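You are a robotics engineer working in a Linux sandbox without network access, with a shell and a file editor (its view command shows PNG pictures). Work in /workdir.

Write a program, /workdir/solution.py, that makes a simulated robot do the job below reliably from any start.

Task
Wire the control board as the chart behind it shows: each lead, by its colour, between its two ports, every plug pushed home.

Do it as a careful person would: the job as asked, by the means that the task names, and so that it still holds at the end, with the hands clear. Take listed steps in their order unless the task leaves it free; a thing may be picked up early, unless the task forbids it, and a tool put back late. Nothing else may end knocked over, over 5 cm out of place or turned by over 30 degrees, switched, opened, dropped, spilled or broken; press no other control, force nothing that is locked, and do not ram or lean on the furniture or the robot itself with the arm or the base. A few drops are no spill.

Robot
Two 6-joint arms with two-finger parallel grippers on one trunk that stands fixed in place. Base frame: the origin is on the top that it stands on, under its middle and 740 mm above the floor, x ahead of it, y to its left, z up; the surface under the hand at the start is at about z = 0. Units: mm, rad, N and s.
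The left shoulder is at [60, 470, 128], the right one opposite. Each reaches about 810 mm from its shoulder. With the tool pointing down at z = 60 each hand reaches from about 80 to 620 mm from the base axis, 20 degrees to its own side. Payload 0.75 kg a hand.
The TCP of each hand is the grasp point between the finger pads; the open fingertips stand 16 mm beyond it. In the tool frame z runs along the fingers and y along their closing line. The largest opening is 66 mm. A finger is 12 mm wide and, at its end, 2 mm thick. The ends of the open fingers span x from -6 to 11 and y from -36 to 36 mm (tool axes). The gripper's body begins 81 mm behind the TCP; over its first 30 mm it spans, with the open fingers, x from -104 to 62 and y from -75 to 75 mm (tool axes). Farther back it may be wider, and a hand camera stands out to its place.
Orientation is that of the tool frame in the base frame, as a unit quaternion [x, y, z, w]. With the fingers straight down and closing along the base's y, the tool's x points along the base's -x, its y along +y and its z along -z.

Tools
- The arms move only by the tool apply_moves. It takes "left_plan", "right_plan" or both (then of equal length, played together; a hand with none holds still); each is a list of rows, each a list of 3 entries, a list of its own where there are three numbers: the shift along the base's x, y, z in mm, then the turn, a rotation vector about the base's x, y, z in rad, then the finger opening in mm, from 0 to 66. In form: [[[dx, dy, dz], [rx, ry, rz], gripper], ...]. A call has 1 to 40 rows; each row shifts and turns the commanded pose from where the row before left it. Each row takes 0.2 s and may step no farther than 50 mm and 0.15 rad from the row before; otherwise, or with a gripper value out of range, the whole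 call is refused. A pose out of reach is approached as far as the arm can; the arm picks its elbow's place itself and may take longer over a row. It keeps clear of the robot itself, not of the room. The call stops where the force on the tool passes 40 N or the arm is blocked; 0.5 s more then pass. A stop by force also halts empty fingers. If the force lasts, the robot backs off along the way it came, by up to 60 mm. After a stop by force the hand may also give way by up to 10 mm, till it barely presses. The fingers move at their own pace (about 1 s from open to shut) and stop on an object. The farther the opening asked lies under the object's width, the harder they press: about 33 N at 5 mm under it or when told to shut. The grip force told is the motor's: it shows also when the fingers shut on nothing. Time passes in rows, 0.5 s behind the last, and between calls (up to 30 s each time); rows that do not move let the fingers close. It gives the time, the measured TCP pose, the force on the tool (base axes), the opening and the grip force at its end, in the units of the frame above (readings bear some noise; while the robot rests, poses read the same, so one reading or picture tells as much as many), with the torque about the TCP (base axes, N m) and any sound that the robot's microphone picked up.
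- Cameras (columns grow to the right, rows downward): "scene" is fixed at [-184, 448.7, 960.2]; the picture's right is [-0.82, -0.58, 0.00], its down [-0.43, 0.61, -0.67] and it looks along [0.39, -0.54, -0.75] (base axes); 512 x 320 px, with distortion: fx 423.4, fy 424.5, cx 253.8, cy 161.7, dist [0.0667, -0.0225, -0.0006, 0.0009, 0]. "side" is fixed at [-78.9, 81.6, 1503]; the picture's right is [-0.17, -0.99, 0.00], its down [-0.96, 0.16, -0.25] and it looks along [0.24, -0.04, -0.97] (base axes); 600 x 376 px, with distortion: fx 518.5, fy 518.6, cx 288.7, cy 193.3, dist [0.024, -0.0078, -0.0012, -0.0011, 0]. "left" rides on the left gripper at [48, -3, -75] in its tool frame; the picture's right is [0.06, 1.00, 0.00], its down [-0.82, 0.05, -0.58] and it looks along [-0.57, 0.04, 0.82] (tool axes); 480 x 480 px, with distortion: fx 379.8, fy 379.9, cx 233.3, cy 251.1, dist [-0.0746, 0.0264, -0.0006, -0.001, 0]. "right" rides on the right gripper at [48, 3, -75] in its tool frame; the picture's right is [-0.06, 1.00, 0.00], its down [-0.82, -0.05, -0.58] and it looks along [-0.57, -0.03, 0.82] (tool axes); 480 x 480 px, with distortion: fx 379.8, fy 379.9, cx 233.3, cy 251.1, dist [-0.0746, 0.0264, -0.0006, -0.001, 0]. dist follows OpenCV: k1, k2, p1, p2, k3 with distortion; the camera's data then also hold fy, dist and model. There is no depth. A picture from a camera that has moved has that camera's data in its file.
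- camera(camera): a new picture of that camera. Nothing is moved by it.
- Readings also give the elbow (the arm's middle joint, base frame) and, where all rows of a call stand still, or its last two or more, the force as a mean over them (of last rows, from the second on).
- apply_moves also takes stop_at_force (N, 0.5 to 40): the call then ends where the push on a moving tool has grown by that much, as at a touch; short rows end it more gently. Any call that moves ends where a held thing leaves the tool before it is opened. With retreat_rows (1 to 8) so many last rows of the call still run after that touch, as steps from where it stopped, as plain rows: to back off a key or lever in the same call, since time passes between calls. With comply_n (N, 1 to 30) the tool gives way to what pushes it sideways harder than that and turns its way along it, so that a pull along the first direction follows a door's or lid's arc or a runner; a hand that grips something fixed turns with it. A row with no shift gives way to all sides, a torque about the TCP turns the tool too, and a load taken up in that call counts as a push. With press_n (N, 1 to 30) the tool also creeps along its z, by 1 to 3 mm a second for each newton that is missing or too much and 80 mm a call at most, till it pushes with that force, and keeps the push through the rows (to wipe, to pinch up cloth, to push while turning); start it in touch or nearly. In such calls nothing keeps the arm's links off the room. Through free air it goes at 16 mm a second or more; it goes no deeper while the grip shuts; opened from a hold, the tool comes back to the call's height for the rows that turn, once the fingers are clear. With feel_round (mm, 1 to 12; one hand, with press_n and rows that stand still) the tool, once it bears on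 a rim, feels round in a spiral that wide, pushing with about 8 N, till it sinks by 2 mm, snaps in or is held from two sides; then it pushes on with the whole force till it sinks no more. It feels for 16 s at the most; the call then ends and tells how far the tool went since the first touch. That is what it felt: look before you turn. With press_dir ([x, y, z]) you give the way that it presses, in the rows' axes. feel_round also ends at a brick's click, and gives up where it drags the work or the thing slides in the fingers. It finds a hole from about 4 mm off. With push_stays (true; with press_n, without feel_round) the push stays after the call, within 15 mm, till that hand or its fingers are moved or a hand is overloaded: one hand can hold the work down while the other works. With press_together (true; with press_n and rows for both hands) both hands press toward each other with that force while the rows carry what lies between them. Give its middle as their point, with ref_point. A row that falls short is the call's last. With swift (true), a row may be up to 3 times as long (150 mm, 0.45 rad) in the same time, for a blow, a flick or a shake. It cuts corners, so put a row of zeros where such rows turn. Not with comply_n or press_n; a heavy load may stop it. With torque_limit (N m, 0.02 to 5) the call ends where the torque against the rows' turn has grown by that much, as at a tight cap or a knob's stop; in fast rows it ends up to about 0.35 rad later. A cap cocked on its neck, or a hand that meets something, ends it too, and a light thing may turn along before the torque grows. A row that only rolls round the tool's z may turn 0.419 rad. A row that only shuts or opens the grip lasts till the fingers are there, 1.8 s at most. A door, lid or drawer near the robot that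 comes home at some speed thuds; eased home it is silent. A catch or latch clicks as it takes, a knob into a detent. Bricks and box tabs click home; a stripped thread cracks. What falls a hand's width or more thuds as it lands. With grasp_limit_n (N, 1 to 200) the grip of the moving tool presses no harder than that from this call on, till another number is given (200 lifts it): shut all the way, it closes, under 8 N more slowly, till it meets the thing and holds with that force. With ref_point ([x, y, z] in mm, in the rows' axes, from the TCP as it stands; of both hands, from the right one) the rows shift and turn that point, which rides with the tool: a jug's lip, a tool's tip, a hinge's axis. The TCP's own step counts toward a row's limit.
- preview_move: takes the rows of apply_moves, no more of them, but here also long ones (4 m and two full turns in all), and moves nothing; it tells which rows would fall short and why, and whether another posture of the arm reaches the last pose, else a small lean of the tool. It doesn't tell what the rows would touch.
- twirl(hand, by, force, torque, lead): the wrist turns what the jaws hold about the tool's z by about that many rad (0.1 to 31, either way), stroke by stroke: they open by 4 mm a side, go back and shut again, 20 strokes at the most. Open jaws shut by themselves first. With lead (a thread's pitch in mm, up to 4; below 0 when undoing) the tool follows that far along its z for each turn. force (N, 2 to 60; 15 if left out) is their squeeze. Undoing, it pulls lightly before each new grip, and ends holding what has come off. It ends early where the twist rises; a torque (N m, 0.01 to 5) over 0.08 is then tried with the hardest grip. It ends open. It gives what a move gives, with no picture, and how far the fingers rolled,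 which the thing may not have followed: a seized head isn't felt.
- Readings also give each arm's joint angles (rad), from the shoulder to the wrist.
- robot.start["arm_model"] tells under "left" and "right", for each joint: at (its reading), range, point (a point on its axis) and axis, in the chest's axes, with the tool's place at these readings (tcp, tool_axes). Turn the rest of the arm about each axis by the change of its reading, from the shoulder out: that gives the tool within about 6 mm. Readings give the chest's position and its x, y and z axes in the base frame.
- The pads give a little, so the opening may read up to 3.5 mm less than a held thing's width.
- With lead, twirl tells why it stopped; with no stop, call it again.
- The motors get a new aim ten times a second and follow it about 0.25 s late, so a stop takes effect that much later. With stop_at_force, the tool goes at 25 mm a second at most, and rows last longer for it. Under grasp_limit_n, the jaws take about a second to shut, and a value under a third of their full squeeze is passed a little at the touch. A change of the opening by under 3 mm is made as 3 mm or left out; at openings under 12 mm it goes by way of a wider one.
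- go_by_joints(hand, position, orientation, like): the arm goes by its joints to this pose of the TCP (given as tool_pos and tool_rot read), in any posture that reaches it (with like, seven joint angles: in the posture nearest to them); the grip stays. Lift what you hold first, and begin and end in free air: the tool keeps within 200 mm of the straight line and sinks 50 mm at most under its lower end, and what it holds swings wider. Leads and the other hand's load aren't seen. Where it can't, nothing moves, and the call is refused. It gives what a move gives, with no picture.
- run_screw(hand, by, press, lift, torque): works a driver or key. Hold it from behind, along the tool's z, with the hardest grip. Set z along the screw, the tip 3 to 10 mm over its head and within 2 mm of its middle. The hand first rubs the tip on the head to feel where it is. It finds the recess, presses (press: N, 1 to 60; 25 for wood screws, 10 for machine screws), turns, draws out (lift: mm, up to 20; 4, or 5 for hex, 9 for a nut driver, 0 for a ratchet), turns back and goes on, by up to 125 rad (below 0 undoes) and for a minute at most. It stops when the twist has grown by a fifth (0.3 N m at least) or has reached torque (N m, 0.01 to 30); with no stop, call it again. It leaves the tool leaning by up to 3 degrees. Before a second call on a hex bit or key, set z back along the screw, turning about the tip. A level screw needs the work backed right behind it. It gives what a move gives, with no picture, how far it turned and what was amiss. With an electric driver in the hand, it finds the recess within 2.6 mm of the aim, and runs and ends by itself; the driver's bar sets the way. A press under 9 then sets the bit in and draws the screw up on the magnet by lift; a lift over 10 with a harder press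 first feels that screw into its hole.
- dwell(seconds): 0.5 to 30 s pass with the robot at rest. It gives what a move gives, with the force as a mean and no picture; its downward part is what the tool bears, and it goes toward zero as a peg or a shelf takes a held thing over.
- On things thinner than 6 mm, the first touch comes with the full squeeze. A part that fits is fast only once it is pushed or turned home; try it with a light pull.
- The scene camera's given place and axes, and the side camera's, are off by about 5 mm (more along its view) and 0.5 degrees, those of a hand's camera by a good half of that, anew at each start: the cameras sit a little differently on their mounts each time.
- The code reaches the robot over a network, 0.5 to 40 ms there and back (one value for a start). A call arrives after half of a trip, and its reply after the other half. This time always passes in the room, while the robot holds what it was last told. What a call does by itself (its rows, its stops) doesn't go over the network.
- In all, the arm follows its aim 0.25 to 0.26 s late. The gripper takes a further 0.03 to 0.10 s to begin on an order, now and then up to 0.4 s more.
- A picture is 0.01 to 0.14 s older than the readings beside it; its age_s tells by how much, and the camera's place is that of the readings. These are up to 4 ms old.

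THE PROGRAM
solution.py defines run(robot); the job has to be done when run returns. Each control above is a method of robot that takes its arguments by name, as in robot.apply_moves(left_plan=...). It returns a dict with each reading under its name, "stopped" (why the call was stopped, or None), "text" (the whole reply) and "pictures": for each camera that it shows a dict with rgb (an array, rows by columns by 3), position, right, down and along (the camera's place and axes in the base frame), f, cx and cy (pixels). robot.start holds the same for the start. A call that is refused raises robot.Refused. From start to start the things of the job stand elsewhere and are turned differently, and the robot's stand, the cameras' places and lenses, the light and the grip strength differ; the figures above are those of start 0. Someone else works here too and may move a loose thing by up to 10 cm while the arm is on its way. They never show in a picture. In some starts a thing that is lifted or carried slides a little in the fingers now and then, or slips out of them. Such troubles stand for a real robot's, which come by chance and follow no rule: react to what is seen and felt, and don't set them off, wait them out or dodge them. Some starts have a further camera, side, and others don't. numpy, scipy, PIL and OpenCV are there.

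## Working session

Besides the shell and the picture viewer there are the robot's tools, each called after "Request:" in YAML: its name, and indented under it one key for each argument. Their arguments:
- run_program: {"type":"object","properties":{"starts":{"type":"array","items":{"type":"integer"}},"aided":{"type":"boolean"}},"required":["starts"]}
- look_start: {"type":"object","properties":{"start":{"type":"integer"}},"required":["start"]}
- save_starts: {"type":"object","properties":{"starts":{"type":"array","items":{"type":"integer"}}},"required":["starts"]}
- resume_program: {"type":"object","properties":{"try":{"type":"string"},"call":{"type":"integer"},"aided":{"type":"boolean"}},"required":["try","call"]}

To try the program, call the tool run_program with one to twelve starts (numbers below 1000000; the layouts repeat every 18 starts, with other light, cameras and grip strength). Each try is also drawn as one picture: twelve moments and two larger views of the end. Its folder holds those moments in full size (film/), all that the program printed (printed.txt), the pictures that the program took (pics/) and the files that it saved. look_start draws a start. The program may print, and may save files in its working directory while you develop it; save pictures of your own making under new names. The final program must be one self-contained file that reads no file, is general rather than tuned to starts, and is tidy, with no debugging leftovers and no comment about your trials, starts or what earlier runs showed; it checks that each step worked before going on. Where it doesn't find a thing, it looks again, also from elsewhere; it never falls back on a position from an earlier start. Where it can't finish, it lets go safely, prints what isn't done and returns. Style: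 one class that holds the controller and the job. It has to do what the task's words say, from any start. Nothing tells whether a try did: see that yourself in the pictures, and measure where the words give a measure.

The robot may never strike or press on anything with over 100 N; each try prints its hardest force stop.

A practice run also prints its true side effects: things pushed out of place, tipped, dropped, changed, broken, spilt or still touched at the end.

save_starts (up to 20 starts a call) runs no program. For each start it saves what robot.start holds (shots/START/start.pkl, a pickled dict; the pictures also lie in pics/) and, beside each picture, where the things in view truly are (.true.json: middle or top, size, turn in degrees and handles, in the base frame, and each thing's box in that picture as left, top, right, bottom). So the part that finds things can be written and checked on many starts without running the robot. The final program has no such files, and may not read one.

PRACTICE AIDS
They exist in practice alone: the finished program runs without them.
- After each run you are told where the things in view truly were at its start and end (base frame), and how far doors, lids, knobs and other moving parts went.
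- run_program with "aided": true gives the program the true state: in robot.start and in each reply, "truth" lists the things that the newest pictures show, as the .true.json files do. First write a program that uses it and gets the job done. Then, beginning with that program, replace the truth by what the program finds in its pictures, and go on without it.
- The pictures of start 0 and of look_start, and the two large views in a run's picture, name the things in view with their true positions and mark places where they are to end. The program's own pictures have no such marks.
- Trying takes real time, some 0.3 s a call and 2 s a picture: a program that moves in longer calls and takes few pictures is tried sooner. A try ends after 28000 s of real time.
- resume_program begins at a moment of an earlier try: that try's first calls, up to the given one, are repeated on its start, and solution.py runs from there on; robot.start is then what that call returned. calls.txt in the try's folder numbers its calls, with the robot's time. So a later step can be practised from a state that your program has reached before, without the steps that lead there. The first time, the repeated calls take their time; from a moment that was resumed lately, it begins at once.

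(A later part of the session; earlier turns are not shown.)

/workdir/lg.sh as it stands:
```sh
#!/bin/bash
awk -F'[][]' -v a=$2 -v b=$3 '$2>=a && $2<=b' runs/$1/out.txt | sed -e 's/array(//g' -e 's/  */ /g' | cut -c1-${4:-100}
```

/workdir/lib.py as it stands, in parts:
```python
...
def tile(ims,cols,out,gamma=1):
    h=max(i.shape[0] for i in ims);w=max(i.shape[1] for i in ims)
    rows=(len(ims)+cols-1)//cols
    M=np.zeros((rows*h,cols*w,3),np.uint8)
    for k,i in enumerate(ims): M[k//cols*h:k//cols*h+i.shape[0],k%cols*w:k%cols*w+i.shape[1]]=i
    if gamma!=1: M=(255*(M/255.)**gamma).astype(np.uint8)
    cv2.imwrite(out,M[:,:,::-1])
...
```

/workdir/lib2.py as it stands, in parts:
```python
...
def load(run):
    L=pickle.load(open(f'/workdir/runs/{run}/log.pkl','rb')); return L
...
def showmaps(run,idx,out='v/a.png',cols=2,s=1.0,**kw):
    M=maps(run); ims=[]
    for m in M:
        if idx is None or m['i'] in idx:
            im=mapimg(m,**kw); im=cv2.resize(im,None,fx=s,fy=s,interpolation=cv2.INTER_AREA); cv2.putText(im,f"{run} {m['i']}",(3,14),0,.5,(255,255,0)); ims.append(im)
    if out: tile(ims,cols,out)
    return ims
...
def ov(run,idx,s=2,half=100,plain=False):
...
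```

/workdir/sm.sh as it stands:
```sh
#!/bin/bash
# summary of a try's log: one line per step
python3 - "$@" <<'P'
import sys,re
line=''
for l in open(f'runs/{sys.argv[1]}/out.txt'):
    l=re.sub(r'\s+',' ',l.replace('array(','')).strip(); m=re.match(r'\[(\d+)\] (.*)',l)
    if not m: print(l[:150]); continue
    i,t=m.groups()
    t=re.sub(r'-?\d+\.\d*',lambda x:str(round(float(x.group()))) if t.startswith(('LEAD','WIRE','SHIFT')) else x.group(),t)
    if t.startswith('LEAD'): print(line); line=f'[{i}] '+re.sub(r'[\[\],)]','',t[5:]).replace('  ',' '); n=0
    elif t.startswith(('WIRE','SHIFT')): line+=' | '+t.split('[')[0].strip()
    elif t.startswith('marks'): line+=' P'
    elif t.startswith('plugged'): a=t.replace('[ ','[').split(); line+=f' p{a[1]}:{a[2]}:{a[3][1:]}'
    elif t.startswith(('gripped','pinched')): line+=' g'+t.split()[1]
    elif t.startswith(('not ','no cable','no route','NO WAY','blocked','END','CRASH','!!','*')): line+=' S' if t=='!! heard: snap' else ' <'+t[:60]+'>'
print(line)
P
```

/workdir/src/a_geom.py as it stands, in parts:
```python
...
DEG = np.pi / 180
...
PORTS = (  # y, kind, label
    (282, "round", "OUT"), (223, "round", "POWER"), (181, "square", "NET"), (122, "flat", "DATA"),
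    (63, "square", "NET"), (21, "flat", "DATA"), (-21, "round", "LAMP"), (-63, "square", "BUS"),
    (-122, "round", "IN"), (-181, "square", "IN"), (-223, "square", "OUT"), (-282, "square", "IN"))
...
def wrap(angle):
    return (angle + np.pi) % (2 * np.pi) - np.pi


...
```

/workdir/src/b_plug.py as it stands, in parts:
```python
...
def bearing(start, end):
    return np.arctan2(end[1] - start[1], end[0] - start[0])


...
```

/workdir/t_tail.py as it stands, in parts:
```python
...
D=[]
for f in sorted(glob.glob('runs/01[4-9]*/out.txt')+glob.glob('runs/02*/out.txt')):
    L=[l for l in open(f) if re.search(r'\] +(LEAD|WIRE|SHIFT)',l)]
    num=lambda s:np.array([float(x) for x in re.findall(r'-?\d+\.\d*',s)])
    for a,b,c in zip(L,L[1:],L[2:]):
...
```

```bash
cd /workdir; for s in 18 19 20 22 23 24; do echo == $s; ./sm.sh 018_start$s | cut -c1-260; done
```

```text
== 18

[58] white -28 -30 -84 -54 268 96 t 108 | WIRE 113 right 3 -12 g15.2 P P S p3:0.95:-0.4
[108] white -15 -64 -42 t 172 | WIRE 67 right 5 24 g15.2 P S p5:0.75:0.3
[141] orange -78 -344 -96 -72 -56 84 t 212 | WIRE 86 right 6 0 g11.6 P S p6:0.95:0.7
[176] orange -111 -240 -90 t 256 | SHIFT 83 right 5 inf g3.2
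[194] orange -158 -180 -90 t 286 | WIRE 47 right 8 0 g11.6 P S p8:0.49:0.9
[226] green -114 -365 -90 -85 -72 72 t 328 | WIRE 247 right 11 0 g15.2 P S p11:1.0:0.7
[259] green -91 -82 60 t 377 | SHIFT 62 right 5 501 g2.8
[275] green -160 -104 90 t 407 | SHIFT 60 right 5 inf g2.4
[292] green -160 -106 90 t 438 | WIRE 171 right 10 0 <not takeable False>
[296] green -161 -103 90 t 450 | SHIFT 66 right 5 inf g3.2
[313] green -163 -98 96 t 480 | SHIFT 75 right 5 inf g3.2
[329] green -167 -106 90 t 511 | SHIFT 70 right 5 inf g2.8
[347] green -171 -112 90 t 542 | SHIFT 57 right 5 inf g2.8
[368] red -91 284 84 -129 -6 -96 t 588 | WIRE 64 left 0 0 g11.6 P S p0:0.81:0.8
[404] red -157 79 -102 t 648 | WIRE 68 left 1 0 g11.6 P P P S p1:0.94:0.5
[472] yellow -188 -242 -96 -168 42 84 t 728 | WIRE 103 right 7 0 g15.2 P S p7:1.0:0.5
[505] yellow -220 -210 -120 t 773 | WIRE 52 right 9 0 g15.2 P P S p9:1.0:0.5
[553] blue -262 292 96 -220 0 -84 t 838 | WIRE 63 right 4 0 g15.2 P P S p4:1.0:0.4
[602] blue -245 190 132 t 905 | WIRE 73 right 2 0 g15.2 P S p2:1.0:0.1 p0:0.9:0.9 p1:0.86:0.3 p2:1.0:0.1 p3:0.94:-0.4 p4:1.0:0.4 p5:0.79:0.4 p6:0.98:0.7 p7:1.0:0.5 p8:0.47:0.9 p9:0.98:0.5 p11:1.0:0.6
[673] green -157 -109 84 t 1007 | WIRE 165 right 10 0 g15.2 P S p10:0.88:0.4 p0:0.84:0.7 p1:0.89:0.4 p2:1.0:0.2 p3:0.96:-0.4 p4:1.0:0.5 p5:0.77:0.2 p6:0.98:0.6 p7:1.0:0.4 p8:0.48:0.8 p9:0.98:0.5 p10:0.9:0.3 p11:0.98:0.5 <END t 1094.6 snaps 12 [0, 1, 2, 3, 4, 5
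== 19

[69] orange -28 -364 -90 -49 -75 90 t 163 | WIRE 51 right 6 0 <blocked [0.3 0.5 2.3] [-0.3, -2.2, 8.7]>
[80] orange -46 -73 90 -28 -363 -90 t 185 | WIRE 111 right 8 24 g11.3 P S p8:0.48:1.2
[117] orange -63 65 54 t 233 | WIRE 52 left 6 0 g11.3 P p6:1.0:-4. <!! row 3 (left hand): FORCE at 40 N ;> p6:1.0:-3.2 S p6:1.0:0.1
[187] white -104 77 -84 -68 365 66 t 317 | WIRE 97 left 5 0 g14.9 P P P S p5:0.83:0.2
[245] white -100 232 72 t 382 | WIRE 140 left 3 0 g14.9 P P S p3:1.0:0.1
[295] red -167 339 102 -33 78 -54 t 435 | WIRE 242 left 0 0 g11.3 P S p0:0.98:0.3
[329] red -50 87 -54 t 490 | SHIFT 69 left 5 503 g3.0
[347] red -175 103 -102 t 522 | WIRE 54 left 1 0 g11.3 P S p1:0.95:0.8
[384] green -140 -261 -96 -136 27 90 t 574 | WIRE 49 right 11 0 g14.9 P S p11:0.98:0.9
[417] green -171 -94 102 t 617 | WIRE 55 right 10 0 g14.9 P S p10:0.87:0.5
[457] blue -216 13 -90 -242 299 90 t 680 | SHIFT 47 left 16 inf g17.3
[477] blue -166 288 66 -215 12 -84 t 726 | WIRE 107 left 2 0 g14.9 P P S p2:1.0:-0.6
[522] blue -230 24 -132 t 778 | WIRE 68 left 4 0 g14.9 P S p4:1.0:0.2
[557] yellow -257 -263 -96 -266 27 90 t 832 | SHIFT 48 right 16 inf <blocked [ 0.2 -0.6 2.1] [3.6, -1.2, 12.4]>
[566] yellow -252 -267 -90 -260 20 84 t 866 | SHIFT 69 right 5 inf g2.7
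[585] yellow -264 36 90 -166 -225 -48 t 912 | SHIFT 26 right 16 inf g14.9
[605] yellow -270 43 96 -142 -194 -30 t 967 | WIRE 106 right 9 0 g14.9 P S p9:1.0:0.4
[636] yellow -244 -48 132 t 1007 | SHIFT 57 right 5 inf g2.4
[655] yellow -214 -24 120 t 1050 | SHIFT 56 right 5 inf g2.4
[673] yellow -212 -20 120 t 1088 | SHIFT 60 right 16 inf g17.0
[691] yellow -210 -22 114 t 1125 | SHIFT 60 right 5 inf g2.7 p0:0.96:0.3 p1:0.89:0.7 p2:1.0:-0.7 p3:1.0:0. p4:1.0:0.1 p5:0.92:0.2 p6:1.0:0.3 p8:0.54:1.1 p9:1.0:0.3 p10:0.94:0.4 p11:1.0:0.6
[748] yellow -172 6 102 t 1213 | WIRE 62 right 7 0 <blocked [-0.8 1. 2.3] [-1.1, -1.2, 10.5]>
[760] yellow -171 5 102 t 1236 | WIRE 182 right 7 0 g14.9 P P S p7:1.0:0.3 p0:1.0:0.3 p1:0.89:0.8 p2:1.0:-0.6 p3:1.0:0.1 p4:1.0:0. p5:0.88:0.3 p6:1.0:0. p7:1.0:0.4 p8:0.5:1.2 p9:1.0:0.2 p10:0.94:0.3 p11:1.0:0.4 <END t 1334.5 snaps 12 [0, 1, 2, 3, 4, 5, 6, 7, 8
== 20

[66] orange -50 -383 -90 -70 -91 90 t 125 | WIRE 90 right 8 0 g11.4 P P S p8:0.49:1.3
[115] orange -92 57 60 t 186 | SHIFT 61 right 5 inf g0.0
[131] orange -98 59 66 t 217 | SHIFT 69 left 5 inf g2.6
[149] orange -206 38 108 t 253 | WIRE 66 right 6 0 g11.2 P p6:1.0:-5.2 p6:1.0:-4.7 S p6:1.0:0.9
[219] white -62 83 -90 -76 379 90 t 349 | WIRE 96 left 5 0 g15.0 P S p5:0.83:0.2
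[260] white -96 206 54 t 414 | SHIFT 64 right 5 inf g0.0
[281] white -100 211 66 t 463 | SHIFT 76 left 5 inf g2.7
[301] white -108 205 66 t 507 | SHIFT 82 right 5 inf g2.6
[318] white -143 150 66 t 541 | SHIFT 201 left 5 inf <no cable 7.5827065>
[325] white -144 150 66 t 565 | SHIFT 111 right 5 inf g2.0
[346] white -129 179 66 t 610 | SHIFT 57 left 5 inf g2.4
[365] white -126 204 78 t 652 | SHIFT 60 left 5 inf g2.4
[389] green -108 -370 -90 -104 -79 90 t 705 | WIRE 129 right 11 0 g15.0 P S p11:0.7:0.6
[419] green -101 -78 66 t 744 | SHIFT 60 right 5 inf g2.9
[437] green -173 -104 96 t 778 | WIRE 54 right 10 0 g15.0 P S p10:0.89:0.5
[474] red -175 32 -102 -112 319 66 t 828 | WIRE 50 left 0 0 g11.4 P S p0:0.98:1.
[506] red -187 91 -114 t 868 | WIRE 62 left 1 0 g11.2 P S p1:0.95:0.6
[545] blue -234 1 -90 -240 294 90 t 919 | WIRE 62 left 2 0 g15.0 P S p2:1.0:0.1
[578] blue -229 25 -132 t 964 | WIRE 73 left 4 0 g15.0 P S p4:1.0:0.1
[613] yellow -188 -293 -72 -293 -26 108 t 1021 | WIRE 61 right 9 0 g15.0 P S p9:1.0:0.4
[647] yellow -260 -76 138 t 1064 | WIRE 69 right 7 0 g15.0 P S p7:1.0:0.4 p0:1.0:1.2 p1:0.96:0.5 p2:1.0:0. p4:1.0:0.1 p5:0.81:0.3 p6:1.0:0.9 p7:1.0:0.4 p8:0.5:1.3 p9:1.0:0.4 p10:0.92:0.3 p11:1.0:0.4
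[718] white -127 205 78 t 1163 | WIRE 54 left 3 0 g15.0 P S p3:1.0:0.1 p0:1.0:1.1 p1:0.98:0.5 p2:1.0:0.1 p3:1.0:0.2 p4:1.0:-0. p5:0.81:0.2 p6:0.98:0.8 p7:1.0:0.4 p8:0.47:1.2 p9:1.0:0.4 p10:0.94:0.3 p11:1.0:0.3 <END t 1243.0 snaps 12 [0, 1, 2, 3, 4, 5, 6, 7, 8,
== 22

[69] red -32 -63 -78 -98 223 102 t 136 | WIRE 86 left 0 0 g11.4 P S p0:0.98:0.9
[107] red -63 66 -66 t 197 | SHIFT 89 left 5 inf g2.6
[123] red -79 116 -60 t 226 | SHIFT 74 left 5 inf g1.1
[141] red -162 100 -102 t 256 | WIRE 59 left 1 0 g11.4 P S p1:0.88:0.3
[178] white -90 49 -96 -61 343 84 t 304 | WIRE 104 left 3 0 g14.9 P S p3:1.0:0.
[211] white -75 -34 -42 t 359 | SHIFT 66 left 5 inf g1.9
[231] white -129 -57 -72 t 406 | WIRE 56 right 5 0 g14.9 P S p5:0.82:0.2
[269] orange -98 -328 -96 -95 -40 90 t 472 | WIRE 56 right 6 0 g11.4 P S p6:1.0:0.6
[300] orange -138 -228 -96 t 516 | SHIFT 63 right 5 inf g1.9
[317] orange -126 -192 -72 t 557 | WIRE 48 right 8 0 g11.4 P S p8:0.5:1.3
[354] green -144 -277 -84 -172 14 90 t 601 | WIRE 47 right 11 0 g14.7 P S p11:1.0:0.7
[388] green -188 -105 108 t 645 | WIRE 56 right 10 0 g15.0 P S p10:0.86:0.4
[427] blue -226 -43 -90 -226 253 84 t 701 | WIRE 61 left 2 0 g15.0 P S p2:1.0:-0.2
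[462] blue -224 15 -126 t 753 | WIRE 71 left 4 0 g14.9 P S p4:1.0:0.1
[499] yellow -253 -229 -90 -282 55 90 t 813 | WIRE 59 right 9 0 g14.7 P S p9:1.0:0.3
[530] yellow -247 -60 132 t 852 | WIRE 67 right 7 0 g14.9 P S p7:1.0:0.6 p0:0.94:1. p1:0.8:0.3 p2:1.0:-0.3 p3:1.0:0. p4:1.0:0.1 p5:0.81:0.3 p6:1.0:0.6 p7:1.0:0.5 p8:0.51:1.4 p9:1.0:0.4 p10:0.89:0.2 p11:0.98:0.6 <END t 943.2 snaps 12 [0, 1, 2, 3, 4, 5, 6, 7, 8,
== 23

[66] orange -46 -328 -95 -28 -34 85 t 143 | WIRE 87 right 8 0 g11.5 P S p8:0.49:1.4
[100] orange -33 22 43 t 194 | WIRE 40 right 6 0 g11.5 P S p6:1.0:0.4
[137] white -66 50 -89 -85 344 91 t 239 | WIRE 83 right 5 0 g15.0 P S p5:0.82:0.3
[174] white -106 229 79 t 296 | SHIFT 66 right 5 inf g2.8
[194] white -196 180 103 t 341 | SHIFT 56 left 16 inf g15.0
[214] white -159 189 85 t 384 | WIRE 60 left 3 0 g15.0 P S p3:0.95:0.2
[250] yellow -128 -428 -113 -35 -156 67 t 436 | WIRE 48 right 7 0 g15.0 P S p7:1.0:0.3
[279] yellow -159 -260 -101 t 471 | WIRE 45 right 9 0 g15.0 P S p9:1.0:0.5
[320] red -128 321 85 -126 31 -95 t 528 | WIRE 110 left 0 0 g11.5 P S p0:0.96:1.
[356] red -148 76 -95 t 580 | WIRE 62 left 1 0 g11.5 P S p1:0.92:0.9
[391] green -139 -58 73 -198 -341 -107 t 626 | SHIFT 102 right 5 425 g2.8
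[407] green -145 -330 -89 -144 -39 79 t 662 | SHIFT 44 right 16 253 g11.9
[423] green -148 101 91 -157 -191 -89 t 696 | WIRE 45 right 11 0 g11.9
[439] green -156 -191 -89 -149 103 91 t 720 | WIRE 165 right 11 0 <not takeable True>
[443] green -156 -193 -89 -149 104 91 t 734 | SHIFT 35 right 16 282 g11.9
[459] green -153 -217 -89 -202 70 109 t 774 | WIRE 42 right 11 0 <not takeable True>
[463] green -154 -216 -89 -203 71 109 t 788 | WIRE 162 right 11 0 <not takeable True>
[467] green -152 -218 -89 -202 71 109 t 801 | SHIFT 32 right 16 208 g11.9
[489] blue -198 264 67 -297 -14 -113 t 858 | SHIFT 27 left 16 inf g15.0
[510] blue -99 143 1 -298 -18 -107 t 918 | WIRE 121 left 2 0 g15.0 P S p2:1.0:0.3
[542] blue -256 58 -143 t 965 | SHIFT 118 left 5 inf g3.1
[561] blue -165 10 -101 t 1011 | WIRE 69 right 4 12 g15.0 P p4:1.0:-4.6 S p4:1.0:0.1 p0:1.0:0.9 p1:0.94:0.8 p2:1.0:0.2 p3:0.98:0.1 p4:1.0:0. p5:0.8:0.2 p6:1.0:0.4 p7:1.0:0.4 p8:0.47:1.4 p9:1.0:0.5
[652] green -152 -184 -65 -184 98 79 t 1141 | SHIFT 28 right 16 283 g11.9
[670] green -183 113 79 -189 -176 -77 t 1180 | WIRE 44 right 11 0 <not takeable True>
[674] green -190 -178 -77 -183 115 79 t 1193 | WIRE 164 right 11 0 g11.9
[689] green -192 -176 -83 -182 119 79 t 1215 | SHIFT 27 right 16 284 g11.9
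[706] green -143 -143 -59 -184 130 73 t 1253 | WIRE 44 right 11 0 g11.9
[722] green -142 -144 -59 -184 134 73 t 1275 | WIRE 164 right 11 0 g11.9
[738] green -147 -144 -59 -185 135 73 t 1297 | SHIFT 37 right 16 284 g11.9
[755] green -189 73 103 -139 -212 -83 t 1335 | WIRE 42 right 11 0 g11.9 p0:0.96:0.8 p1:0.98:0.8 p2:1.0:0.2 p3:0.98:0.1 p4:1.0:0. p5:0.81:0.3 p6:1.0:0.5 p7:1.0:0.3 p8:0.46:1.3 p9:1.0:0.5
[803] green -140 -218 -83 -190 76 103 t 1402 | WIRE 123 right 10 0 g11.9
[821] green -140 -218 -83 -190 72 103 t 1430 | WIRE 162 right 11 0 <not takeable True>
[825] green -140 -218 -83 -190 74 103 t 1444 | SHIFT 35 right 16 238 g11.9
[842] green -133 -239 -83 -214 41 115 t 1482 | WIRE 42 right 11 0 g11.9
[856] green -133 -243 -83 -215 42 115 t 1506 | WIRE 109 right 10 0 g11.9
[874] green -131 -243 -83 -213 38 115 t 1536 | WIRE 162 right 11 0 <not takeable True>
[878] green -132 -244 -83 -213 38 115 t 1550 | SHIFT 31 right 16 229 g11.9
[895] green -208 66 85 -134 -206 -53 t 1587 | SHIFT 28 right 16 283 g11.9 p0:0.98:0.8 p1:0.96:0.9 p2:1.0:0.2 p3:0.97:0.1 p4:1.0:-0. p5:0.78:0.3 p6:1.0:0.4 p7:1.0:0.4 p8:0.47:1.3 p9:1.0:0.5 <END t 1660.5 snaps 10 [0, 1, 2, 3, 4, 5, 6, 7, 8, 9]>
== 24

[61] orange -26 -382 -84 -75 -98 96 t 112 | WIRE 84 right 8 0 g11.4 P S p8:0.5:1.6
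[96] orange -20 4 36 t 165 | WIRE 40 right 6 0 g11.4 P P S p6:1.0:0.5
[141] white -91 3 -90 -82 300 84 t 222 | WIRE 80 left 3 0 g14.8 P P S p3:1.0:-0.1
[192] white -77 -82 -60 t 284 | WIRE 196 right 5 0 <not takeable False>
[199] white -76 -82 -60 t 304 | SHIFT 92 right 5 309 g2.3 <!! row 5 (right hand): the held thing left the tool;>
[215] white -79 -84 -66 t 334 | SHIFT 99 right 5 363 g2.7
[233] white -163 -22 -90 t 370 | WIRE 55 right 5 0 g14.8 P S p5:0.83:0.3
[274] green -76 -346 -84 -111 -54 96 t 424 | WIRE 119 right 11 0 g14.8 P S p11:1.0:0.8
[306] green -108 -61 90 t 464 | SHIFT 76 right 5 inf g3.0
[320] green -239 -148 126 t 493 | WIRE 55 right 10 0 g14.8 P S p10:0.88:0.5
[360] red -116 299 78 -178 22 -114 t 554 | WIRE 79 left 0 0 g11.4 P S p0:0.91:0.7
[395] red -217 116 -126 t 610 | WIRE 70 left 1 0 g11.0 P P <!! row 2 (left hand): the held thing left the tool;> p1:1.0:-4.8 S p1:0.98:0.7
[470] yellow -159 -343 -90 -162 -56 84 t 699 | WIRE 52 right 7 0 g14.8 P p7:1.0:-4.5 S p7:1.0:-0.
[519] yellow -194 -246 -120 t 757 | WIRE 52 right 9 0 g14.8 P S p9:1.0:0.5
[558] blue -185 36 -96 -164 331 84 t 812 | WIRE 59 right 4 0 g14.8 P S p4:1.0:0.3
[594] blue -185 245 108 t 868 | WIRE 75 left 2 -12 g14.8 P S p2:1.0:0.2 p0:0.96:0.8 p1:0.92:0.7 p2:1.0:0.2 p3:0.95:-0.1 p4:1.0:0.3 p5:0.78:0.2 p6:1.0:0.5 p7:1.0:0.1 p8:0.47:1.7 p9:1.0:0.5 p10:0.89:0.4 p11:0.98:0.7 <END t 954.9 snaps 12 [0, 1, 2, 3, 4, 5, 6, 7,
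```

```bash
cd /workdir && ./lg.sh 018_start23 391 445 150; python3 - <<'E'
from lib2 import *
L=load('018_start23'); idx=[i for i in range(392,446) if L[i][0]=='camera']; print(idx)
tile(ov('018_start23',idx[:12],plain=True,half=110),4,'v/a.png')
E
```

```text
[391] LEAD green [[-138.9, -58.5, 72.8]), [-197.6, -340.8, -107.2])] t 625.8
[391] SHIFT 102 right 5.0 425.2624873969004 [-179.1 -219.2 -149. -206.9 -87.3 -313.3] -69.23798961625937
[397] pinched 2.8
[407] LEAD green [[-144.7, -330.5, -89.2]), [-144.4, -38.8, 78.8])] t 662.5
[407] SHIFT 44 right 16.0 252.50573738371946 [-147.2 -53. -150.4 85.1 -150.6 99.6] 89.99999999999999
[413] pinched 11.9
[423] LEAD green [[-147.6, 101.1, 90.8]), [-156.6, -190.7, -89.2])] t 695.7
[423] WIRE 45 right 11 0 [-156.6 -190.7 -200. -190.7 -147. -89.4]
[425] lying 0.52 [-2.8 9.1 -1.7] [0.6 0.3]
[427] lying 0.54 [-4. 8. -0.9] [ 2.7 -0.8]
[432] lying 0.7 [-6.9 14.8 0.5] [ 3.9 -2.6]
[433] gripped 11.9 [ 4.4 -0. -3.2 0. -14.6 -0. ] 0
[439] LEAD green [[-155.6, -191.2, -89.2]), [-148.6, 103.1, 90.8])] t 720.3
[439] WIRE 165 right 11 0 [-155.6 -191.2 -200. -191.2 -147.6 -89.5]
[441] lying 0.33 [-1.1 10.2 -1. ] [-5.4 1.2]
[441] not takeable True
[443] LEAD green [[-155.6, -192.7, -89.2]), [-148.6, 103.6, 90.8])] t 733.9
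[443] SHIFT 35 right 16.0 282.459644486348 [-148.4 89.1 -200. 60.4 -205.3 73.9] 110.67148648648647
[393, 405, 407, 409, 421, 423, 425, 427, 432, 439, 441, 443, 445]
```

View /workdir/v/a.png

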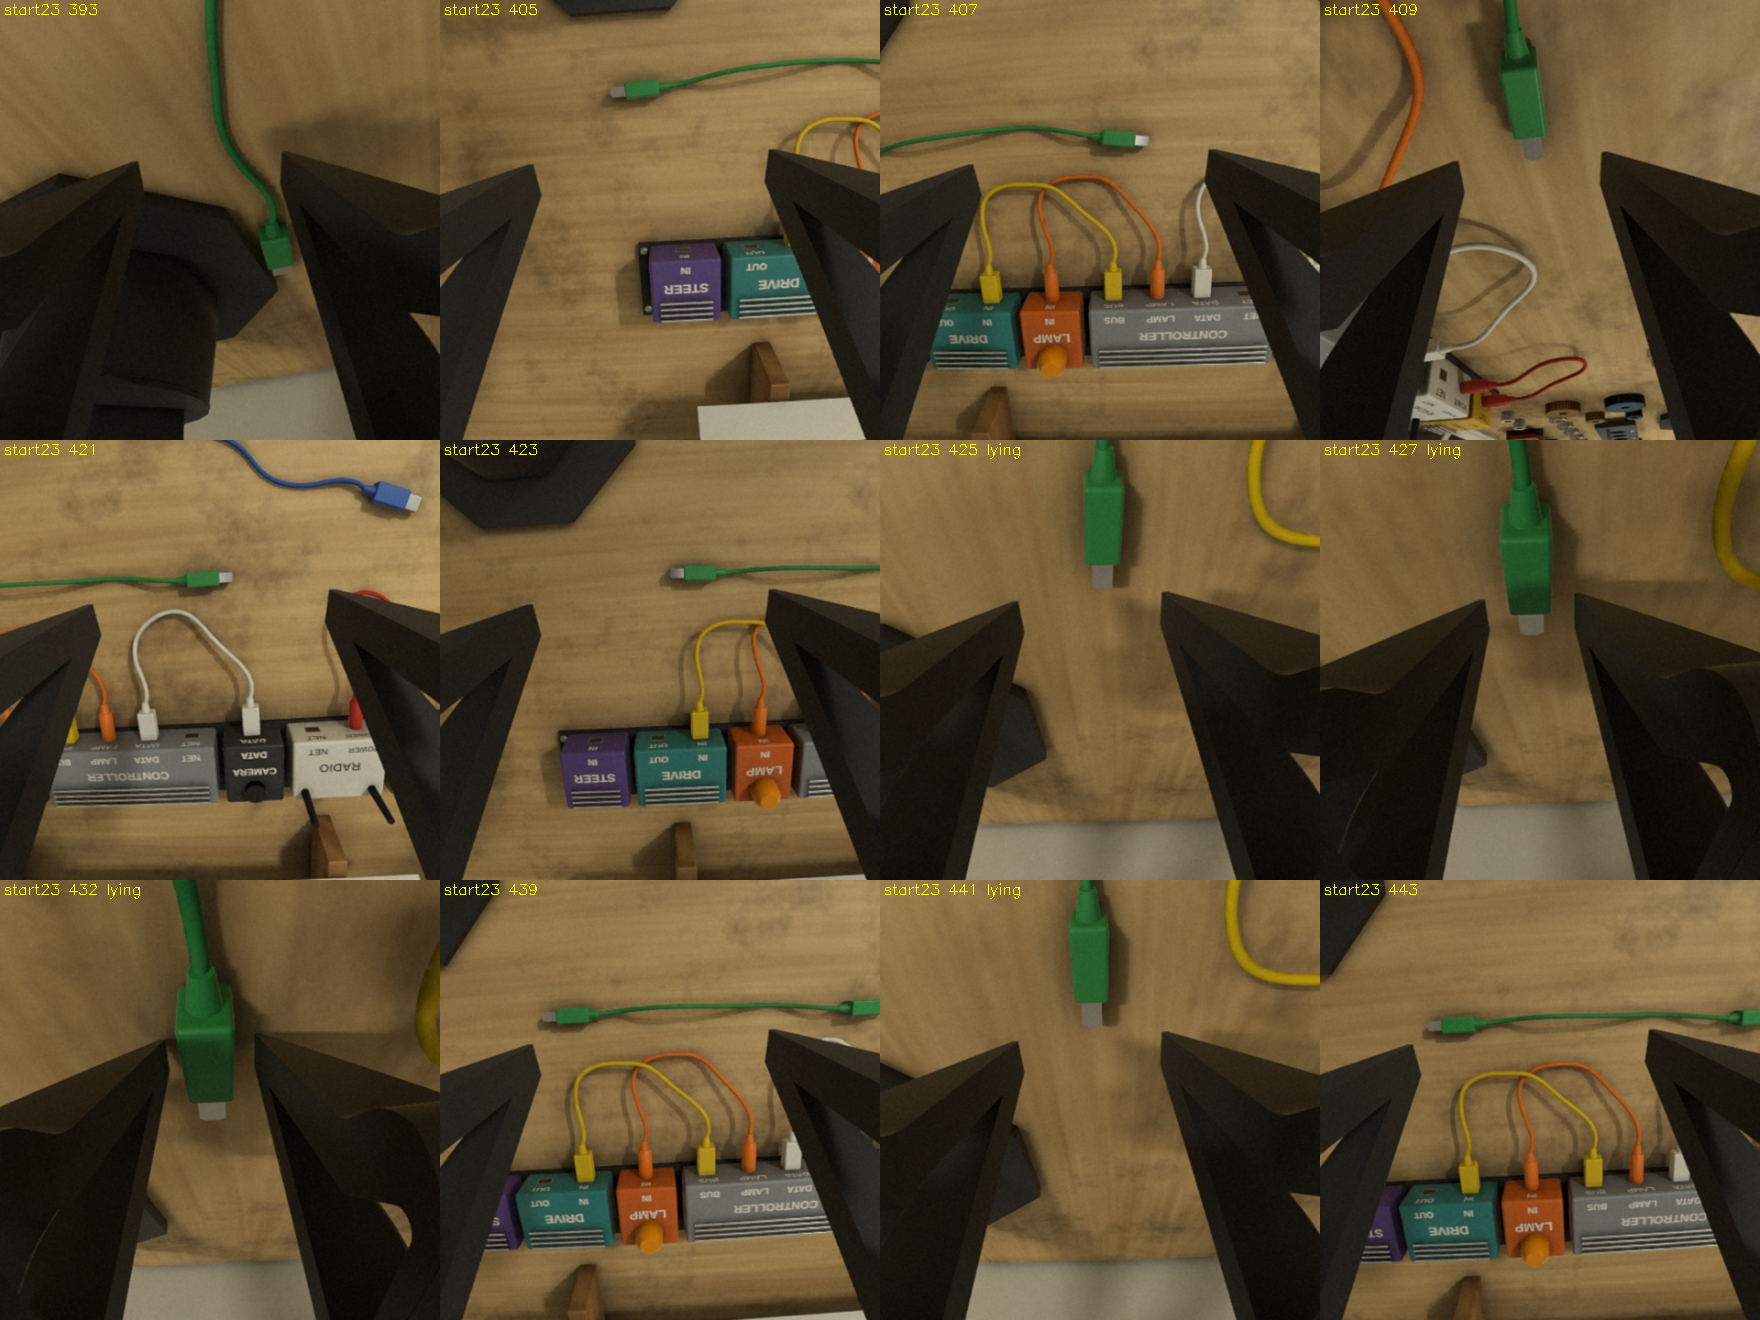

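```bash
cd /workdir && grep -h SHIFT runs/018_start18/out.txt runs/018_start20/out.txt runs/018_start19/out.txt | sed 's/  */ /g' | cut -c1-100; python3 - <<'E'
from lib2 import *
ims=showmaps('018_start18',[259,275,292,313,347,673],None,x0=-300,x1=20,y0=-330,y1=120)+showmaps('018_start20',[260,281,301,318,346,365],None,x0=-300,x1=20,y0=-60,y1=390)+showmaps('018_start19',[636,655,691,748],None,x0=-300,x1=20,y0=-280,y1=170)
tile(ims,4,'v/a.png')
E
```

```text
[176] SHIFT 83 right 5.0 inf [-123.3 -153.1 -141.5 -88.6 -144. -176.6] -99.67894222153816
[259] SHIFT 62 right 5.0 501.0972827634906 [-115.7 -140.9 -153.4 -182. -137.1 -120.5] 68.10458965988
[275] SHIFT 60 right 5.0 inf [-158.5 -156.5 -152.9 -184.1 -124.9 -139.1] 57.02290146512289
[296] SHIFT 66 right 5.0 inf [-153.8 -166.9 -149.9 -194.5 -109.6 -144.4] 44.69903247606304
[313] SHIFT 75 right 5.0 inf [-138.6 -181.7 -150.3 -225.9 -139.2 -139.6] 72.57275457151542
[329] SHIFT 70 right 5.0 inf [-153.4 -180.3 -157. -217.5 -128.5 -148. ] 57.22170677700706
[347] SHIFT 57 right 5.0 inf [-165. -175.4 -153.4 -182. -141.4 -118.9] 73.83416761119818
[115] SHIFT 61 right 5.0 inf [-117.2 -1.7 -169.7 -37.3 -176.6 26.5] 89.10612023774084
[131] SHIFT 69 left 5.0 inf [-118.1 -13.1 -163.8 -47.4 -179.1 26.3] 93.30071483233542
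[260] SHIFT 64 right 5.0 inf [-124.4 138.3 -174.9 79.1 -193. 150.6] 90.56994416184412
[281] SHIFT 76 left 5.0 inf [-120.3 127.2 -131.2 98.6 -71.7 161. ] 35.996667632028156
[301] SHIFT 82 right 5.0 inf [-124.4 108.5 -152.8 46. -191.2 135.7] 99.05942713824821
[318] SHIFT 201 left 5.0 inf [-156.2 43.2 -129.8 70.5 -91.8 171.2] 52.41123382486408
[325] SHIFT 111 right 5.0 inf [-152.6 31.7 -122.8 62.2 -96. 177.4] 57.27609868972892
[346] SHIFT 57 left 5.0 inf [-148.2 129.8 -135. 130.7 -93.6 163.5] 35.67188797243937
[365] SHIFT 60 left 5.0 inf [-138.2 152.6 -135. 130.7 -98.5 169.1] 47.13104387505584
[419] SHIFT 60 right 5.0 inf [-118.4 -139.3 -153.4 -182. -143.8 -118.7] 73.40258469820056
[329] SHIFT 69 left 5.0 503.37421805726024 [ -91.4 137.9 -134.9 170.1 -141.1 105.5] -98.478884381685
[457] SHIFT 47 left 16.0 inf [-241.9 284.4 -175.8 266.7 -170.8 280.3] 69.3285135135135
[557] SHIFT 48 right 16.0 inf [-255.8 -248.2 -152.3 -189. -139.5 -195.8] -27.985540540540534
[566] SHIFT 69 right 5.0 inf [-253.1 -214.2 -199.1 -183.4 -164.4 -223.5] -49.821469843200134
[585] SHIFT 26 right 16.0 inf [-175.7 -214.1 -150.4 -179.5 -137.5 -186.3] -27.985540540540534
[636] SHIFT 57 right 5.0 inf [-207.6 -86.7 -174.7 -85.8 -187.1 -34.3] 101.95592220943927
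[655] SHIFT 56 right 5.0 inf [-185.5 -68.2 -174.7 -85.8 -188.2 -34.6] 101.95592220943927
[673] SHIFT 60 right 16.0 inf [-204.5 -32.7 -185.6 -50.2 -188.2 -35.9] 99.9399429769206
[691] SHIFT 60 right 5.0 inf [-176.3 -77.2 -153.4 -81. -143.4 -17.6] 73.42844961677582
```

View /workdir/v/a.png

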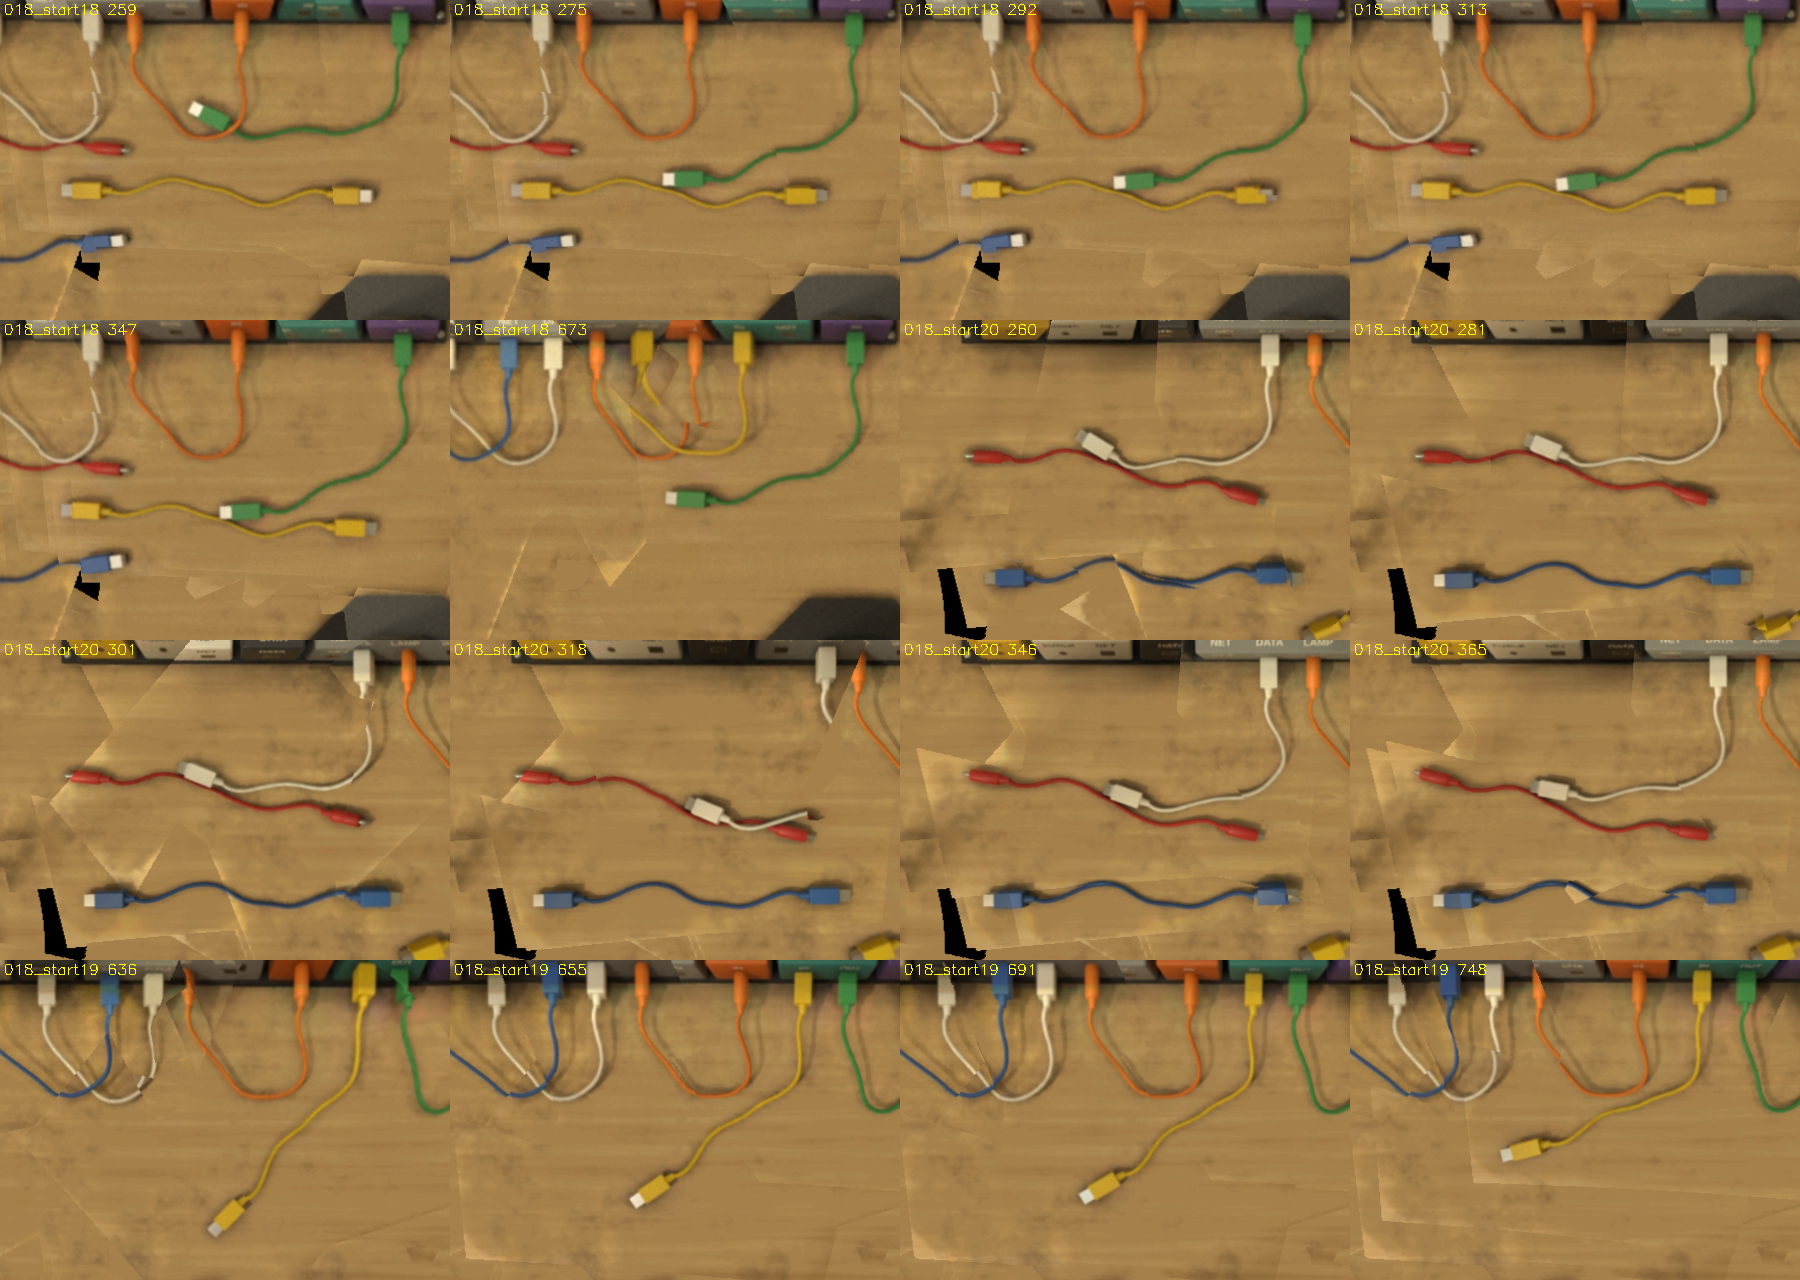

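```bash
cd /workdir && cat > t_spring.py <<'E'
from lib2 import *
import re,glob
num=lambda s:np.array([float(x) for x in re.findall(r'-?\d+\.\d*',s)])
R=[]
for f in sorted(glob.glob('runs/01[5-9]*/out.txt')+glob.glob('runs/02*/out.txt')):
    T=open(f).read().split('\n'); idx=[k for k,l in enumerate(T) if ' LEAD ' in l]; port={}
    for k,k2 in zip(idx,idx[1:]):
        a,b,c=T[k],T[k+1],T[k2]; col=a.split()[2]; mid=' '.join(T[k:k2])
        if 'WIRE' in b and 'plugged' in mid: port[col]=int(b.split()[4])
        if 'SHIFT' in b and col==c.split()[2] and col in port and 'pinched' in mid and 'pinched 0.' not in mid and '!!' not in mid:
            P=num(a.split(' t ')[0]); Q=num(c.split(' t ')[0]); S=num(b[b.rindex('['):])
            if len(P)!=3 or len(Q)!=3: continue
            root=np.array([-40,PORTS[port[col]][0]]); ang=lambda p:np.degrees(wrap(bearing(root,p)-np.pi)); hd=lambda h:np.degrees(wrap(h*DEG-np.pi))
            s=np.sign(ang(S[4:6])); R.append((s*ang(S[4:6]),f[5:-8],col,'back %3.0f  before %4.0f/%4.0f goal %4.0f/%4.0f after %4.0f/%4.0f  r %3.0f>%3.0f'%(np.linalg.norm(S[:2]-P[:2]),s*ang(P),s*hd(P[2]),s*ang(S[4:6]),s*hd(S[6]),s*ang(Q),s*hd(Q[2]),np.linalg.norm(S[4:6]-root),np.linalg.norm(Q[:2]-root))))
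for r in sorted(R): print(r[3],*r[1:3])
E
python3 t_spring.py
```

```text
back  76  before  -38/ -67 goal    1/  -3 after  -13/ -79  r 219>181 015_start5 green
back  53  before   32/  48 goal   24/  46 after   23/  42  r 225>245 015_start10 yellow
back  15  before   35/  60 goal   34/  92 after   33/  66  r 202>216 015_start9 green
back  88  before   73/  90 goal   34/  63 after   34/  54  r 215>239 018_start24 green
back  53  before  105/ 138 goal   36/  66 after   36/  54  r 204>225 015_start9 green
back  98  before   70/ 114 goal   37/  81 after   51/ 114  r 190>165 018_start20 white
back  53  before   23/  36 goal   41/  94 after   36/  48  r 189>247 015_start10 blue
back  15  before   43/  60 goal   44/  80 after   43/  66  r 207>232 018_start19 yellow
back  53  before   42/  60 goal   45/  78 after   43/  60  r 208>235 018_start19 yellow
back  53  before   33/  48 goal   45/  78 after   42/  60  r 208>235 018_start19 yellow
back  14  before   36/  48 goal   45/  82 after   44/  66  r 212>237 015_start10 blue
back  15  before   28/  41 goal   45/  83 after   45/  77  r 212>221 015_start3 blue
back 100  before   47/  61 goal   46/  71 after   40/  67  r 195>212 015_start5 green
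back  75  before   72/ 114 goal   47/  87 after   44/  72  r 203>230 018_start20 orange
back  53  before   26/  31 goal   47/  87 after   45/  73  r 195>230 015_start5 blue
back  76  before   72/ 101 goal   48/  87 after   46/  77  r 201>222 018_start23 white
back  86  before   73/ 107 goal   49/  91 after   47/  89  r 205>210 015_start5 white
back  77  before   79/ 114 goal   55/  85 after   49/  90  r 189>189 018_start24 white
back  87  before   56/  84 goal   55/ 107 after   54/  90  r 174>217 018_start18 green
back  14  before   46/  77 goal   56/ 101 after   55/  95  r 198>206 018_start23 white
back  88  before   72/  90 goal   56/  80 after   54/  90  r 187>198 018_start18 orange
back  75  before   54/  90 goal   57/ 123 after   52/  90  r 161>215 018_start18 green
back  15  before   45/  73 goal   57/ 102 after   56/  97  r 201>204 015_start5 blue
back  64  before   73/ 114 goal   58/ 107 after   53/  84  r 193>222 018_start20 green
back  64  before   43/  66 goal   58/ 107 after   55/  78  r 193>229 018_start19 yellow
back  77  before   77/ 120 goal   58/  75 after   56/  78  r 207>219 018_start22 red
back 100  before   30/  37 goal   59/  74 after   54/  79  r 206>212 018_start23 blue
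back  64  before   76/ 120 goal   59/ 112 after   56/  90  r 188>215 018_start18 green
back  53  before   56/  90 goal   59/ 123 after   56/  90  r 166>213 018_start18 green
back  65  before   87/ 126 goal   60/  82 after   53/  78  r 203>224 018_start19 red
back  53  before   77/ 138 goal   63/  94 after   64/ 108  r 198>200 018_start22 white
back  64  before   56/  90 goal   63/ 135 after   56/  84  r 154>221 018_start18 green
back  83  before   13/  79 goal   63/ 144 after   16/ -47  r 144>177 015_start5 green
back 112  before   84/ 114 goal   64/  91 after   77/ 120  r 198>170 018_start22 red
back  53  before   65/  84 goal   67/ 121 after   63/ 108  r 168>191 018_start22 orange
back  15  before   47/  89 goal   68/ 123 after   67/ 113  r 189>195 015_start5 white
back  53  before   61/ 114 goal   69/ 144 after   65/ 102  r 152>203 018_start20 white
back 118  before   51/ 114 goal   70/ 123 after   61/ 114  r 166>181 018_start20 white
back  86  before   73/ 114 goal   77/ 144 after   70/ 114  r 144>196 018_start20 white
```

```bash
cd /workdir && ./lg.sh 018_start19 133 175 90 | grep -v crept; echo; ./lg.sh 018_start20 165 205 90 | grep -v crept; echo;  ./lg.sh 018_start24 486 510 90 | grep -v crept; echo; ./lg.sh 018_start23 575 600 90 | grep -v crept
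```

```text
[133] held 0.93 [-0.1 0.2 0. 0. -0.1 0.4]
[136] marks 5
[141] push 4 [-0.4 0.2 0.7] [-4.6, -2.2, -4.9]
[142] push 8 [2.5 0.6 0.2] [-5.3, -3.7, -5.6]
[143] push 12 [2.5 1. 0.2] [-9.9, -4.7, -8.4]
[144] push 16 [2.9 1.1 0.3] [-13.8, -4.9, -8.3]
[145] push 20 [5.3 1.4 0.9] [-13.5, -9.7, -8.4]
[146] push 24 [5.7 1.5 1.1] [-17.7, -8.9, -8.5]
[147] push 28 [5.7 1. 2. ] [-22.2, -5.8, -8.3]
[152] plugged 6 1.0 [-4. -0.1 -0.1 -0. 0.8 -0.2]
[158] push 4 [ 2.2 -1.3 -0.3] [-11.1, 8.7, 2.0]
[159] push 8 [ 2.3 -1.7 -0.5] [-18.6, 18.1, 1.2]
[160] push 12 [ 2.7 -1.8 -0.4] [-21.8, 16.2, 3.3]
[161] push 16 [ 4.1 -1.8 -0.2] [-26.2, 11.3, 4.3]
[162] !! row 3 (left hand): FORCE at 40 N ; 
[162] push 20 [ 5.6 -1.6 -1. ] [0.7, 2.6, -0.5]
[167] plugged 6 1.0 [-3.2 -0.3 -0. -0.2 0.7 1. ]
[173] push 4 [ 5. -0.5 0.6] [-12.3, 11.3, 0.9]
[174] !! heard: snap
[174] push 8 [ 8.8 -0. 0.4] [-12.2, 9.1, 0.9]

[166] marks 5
[170] push 4 [1.6 0.6 1.2] [-8.9, -5.1, 1.2]
[171] push 8 [ 3.7 0.5 -0.6] [-17.3, -11.2, 2.5]
[172] push 12 [ 4.2 0.6 -0.9] [-22.0, -9.5, 4.2]
[173] push 16 [ 4.1 0.4 -2. ] [-24.8, -8.0, 2.2]
[174] push 20 [ 7.9 1. -0.1] [-26.3, -10.6, -0.5]
[175] push 24 [15.3 1. 2.8] [-22.8, -3.3, 5.4]
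[180] plugged 6 1.0 [-5.2 0. -0. -0.1 0.6 -1.2]
[186] push 4 [ 2.4 0.3 -1.1] [-8.9, -4.6, 3.6]
[187] push 8 [ 2.4 0.2 -1.1] [-12.0, -1.6, 2.4]
[188] push 12 [ 2.6 -0.2 -2.1] [-15.1, 1.5, 1.7]
[189] push 16 [ 2.9 -0.2 -1.9] [-19.3, 0.2, 1.7]
[190] push 20 [ 3. -0.4 -1.9] [-22.2, -2.0, -1.5]
[195] plugged 6 1.0 [-4.7 -0.1 -0.1 -0. 0.5 -0.2]
[201] push 4 [ 3. -0.3 0.4] [-3.3, 0.8, -0.3]
[202] push 8 [ 3. -0.3 0.4] [-6.8, 3.9, 0.7]
[203] push 12 [3.5 0.3 0.6] [-9.8, 4.7, -0.5]
[204] push 16 [ 5.2 -0.6 1.3] [-9.7, 2.9, -0.6]
[205] !! heard: snap
[205] push 20 [ 8.3 -0.5 2.4] [-19.1, 1.7, 0.1]

[486] marks 4
[490] push 4 [ 0.8 -0.6 -0.9] [-6.9, -0.5, 7.6]
[491] push 8 [ 1.2 -0.9 -0.7] [-8.3, 1.9, 4.3]
[492] push 12 [ 1.9 -0.8 -0.5] [-9.6, 2.7, -0.7]
[493] push 16 [ 5.3 -0.8 -0.3] [-8.5, 5.6, -3.7]
[494] push 20 [ 5.7 -0.9 -0.5] [-12.2, 4.8, -4.2]
[495] push 24 [ 6.8 -0.8 0.1] [-15.4, 7.4, -5.6]
[496] push 28 [ 7.4 -0.7 -0.1] [-18.8, 6.2, -6.6]
[501] plugged 7 1.0 [-4.5 -0.3 0. 0.3 0.5 -0.1]
[507] push 4 [ 7. -0.7 0. ] [-9.9, -1.1, 5.7]
[508] push 8 [ 6.8 -0.8 -0.9] [-13.7, -1.8, 4.1]
[509] push 12 [ 7.5 -0.4 -0.2] [-19.0, -3.6, 2.7]
[510] !! heard: snap
[510] push 16 [11.2 -0.9 0.2] [-11.7, 2.0, -1.5]

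[577] held 1.09 [-0.5 -0.1 0.6 -0.1 0.6 -0.6]
[580] marks 4
[583] push 4 [ 2.4 -0.2 -0.8] [-7.1, -5.9, -1.4]
[584] push 8 [ 4.8 -0.9 -0.1] [-12.3, -5.9, -2.5]
[585] push 12 [ 6.3 -1.3 -1.2] [-17.4, -5.8, -1.0]
[586] push 16 [ 6.6 -0.7 -0.6] [-19.0, 0.0, -1.8]
[587] push 20 [ 7.6 -1.7 -1.5] [-25.2, -6.5, -3.5]
[588] push 24 [ 8.3 -1.3 -0.8] [-27.2, -0.7, -4.2]
[589] push 28 [ 8.8 -1.5 -0.7] [-29.1, -1.6, -5.4]
[594] plugged 4 1.0 [-4.6 0. -0.1 0.3 0.5 -1.5]
[600] push 4 [ 5.8 0.4 -0.7] [-7.5, -2.2, 3.6]
```

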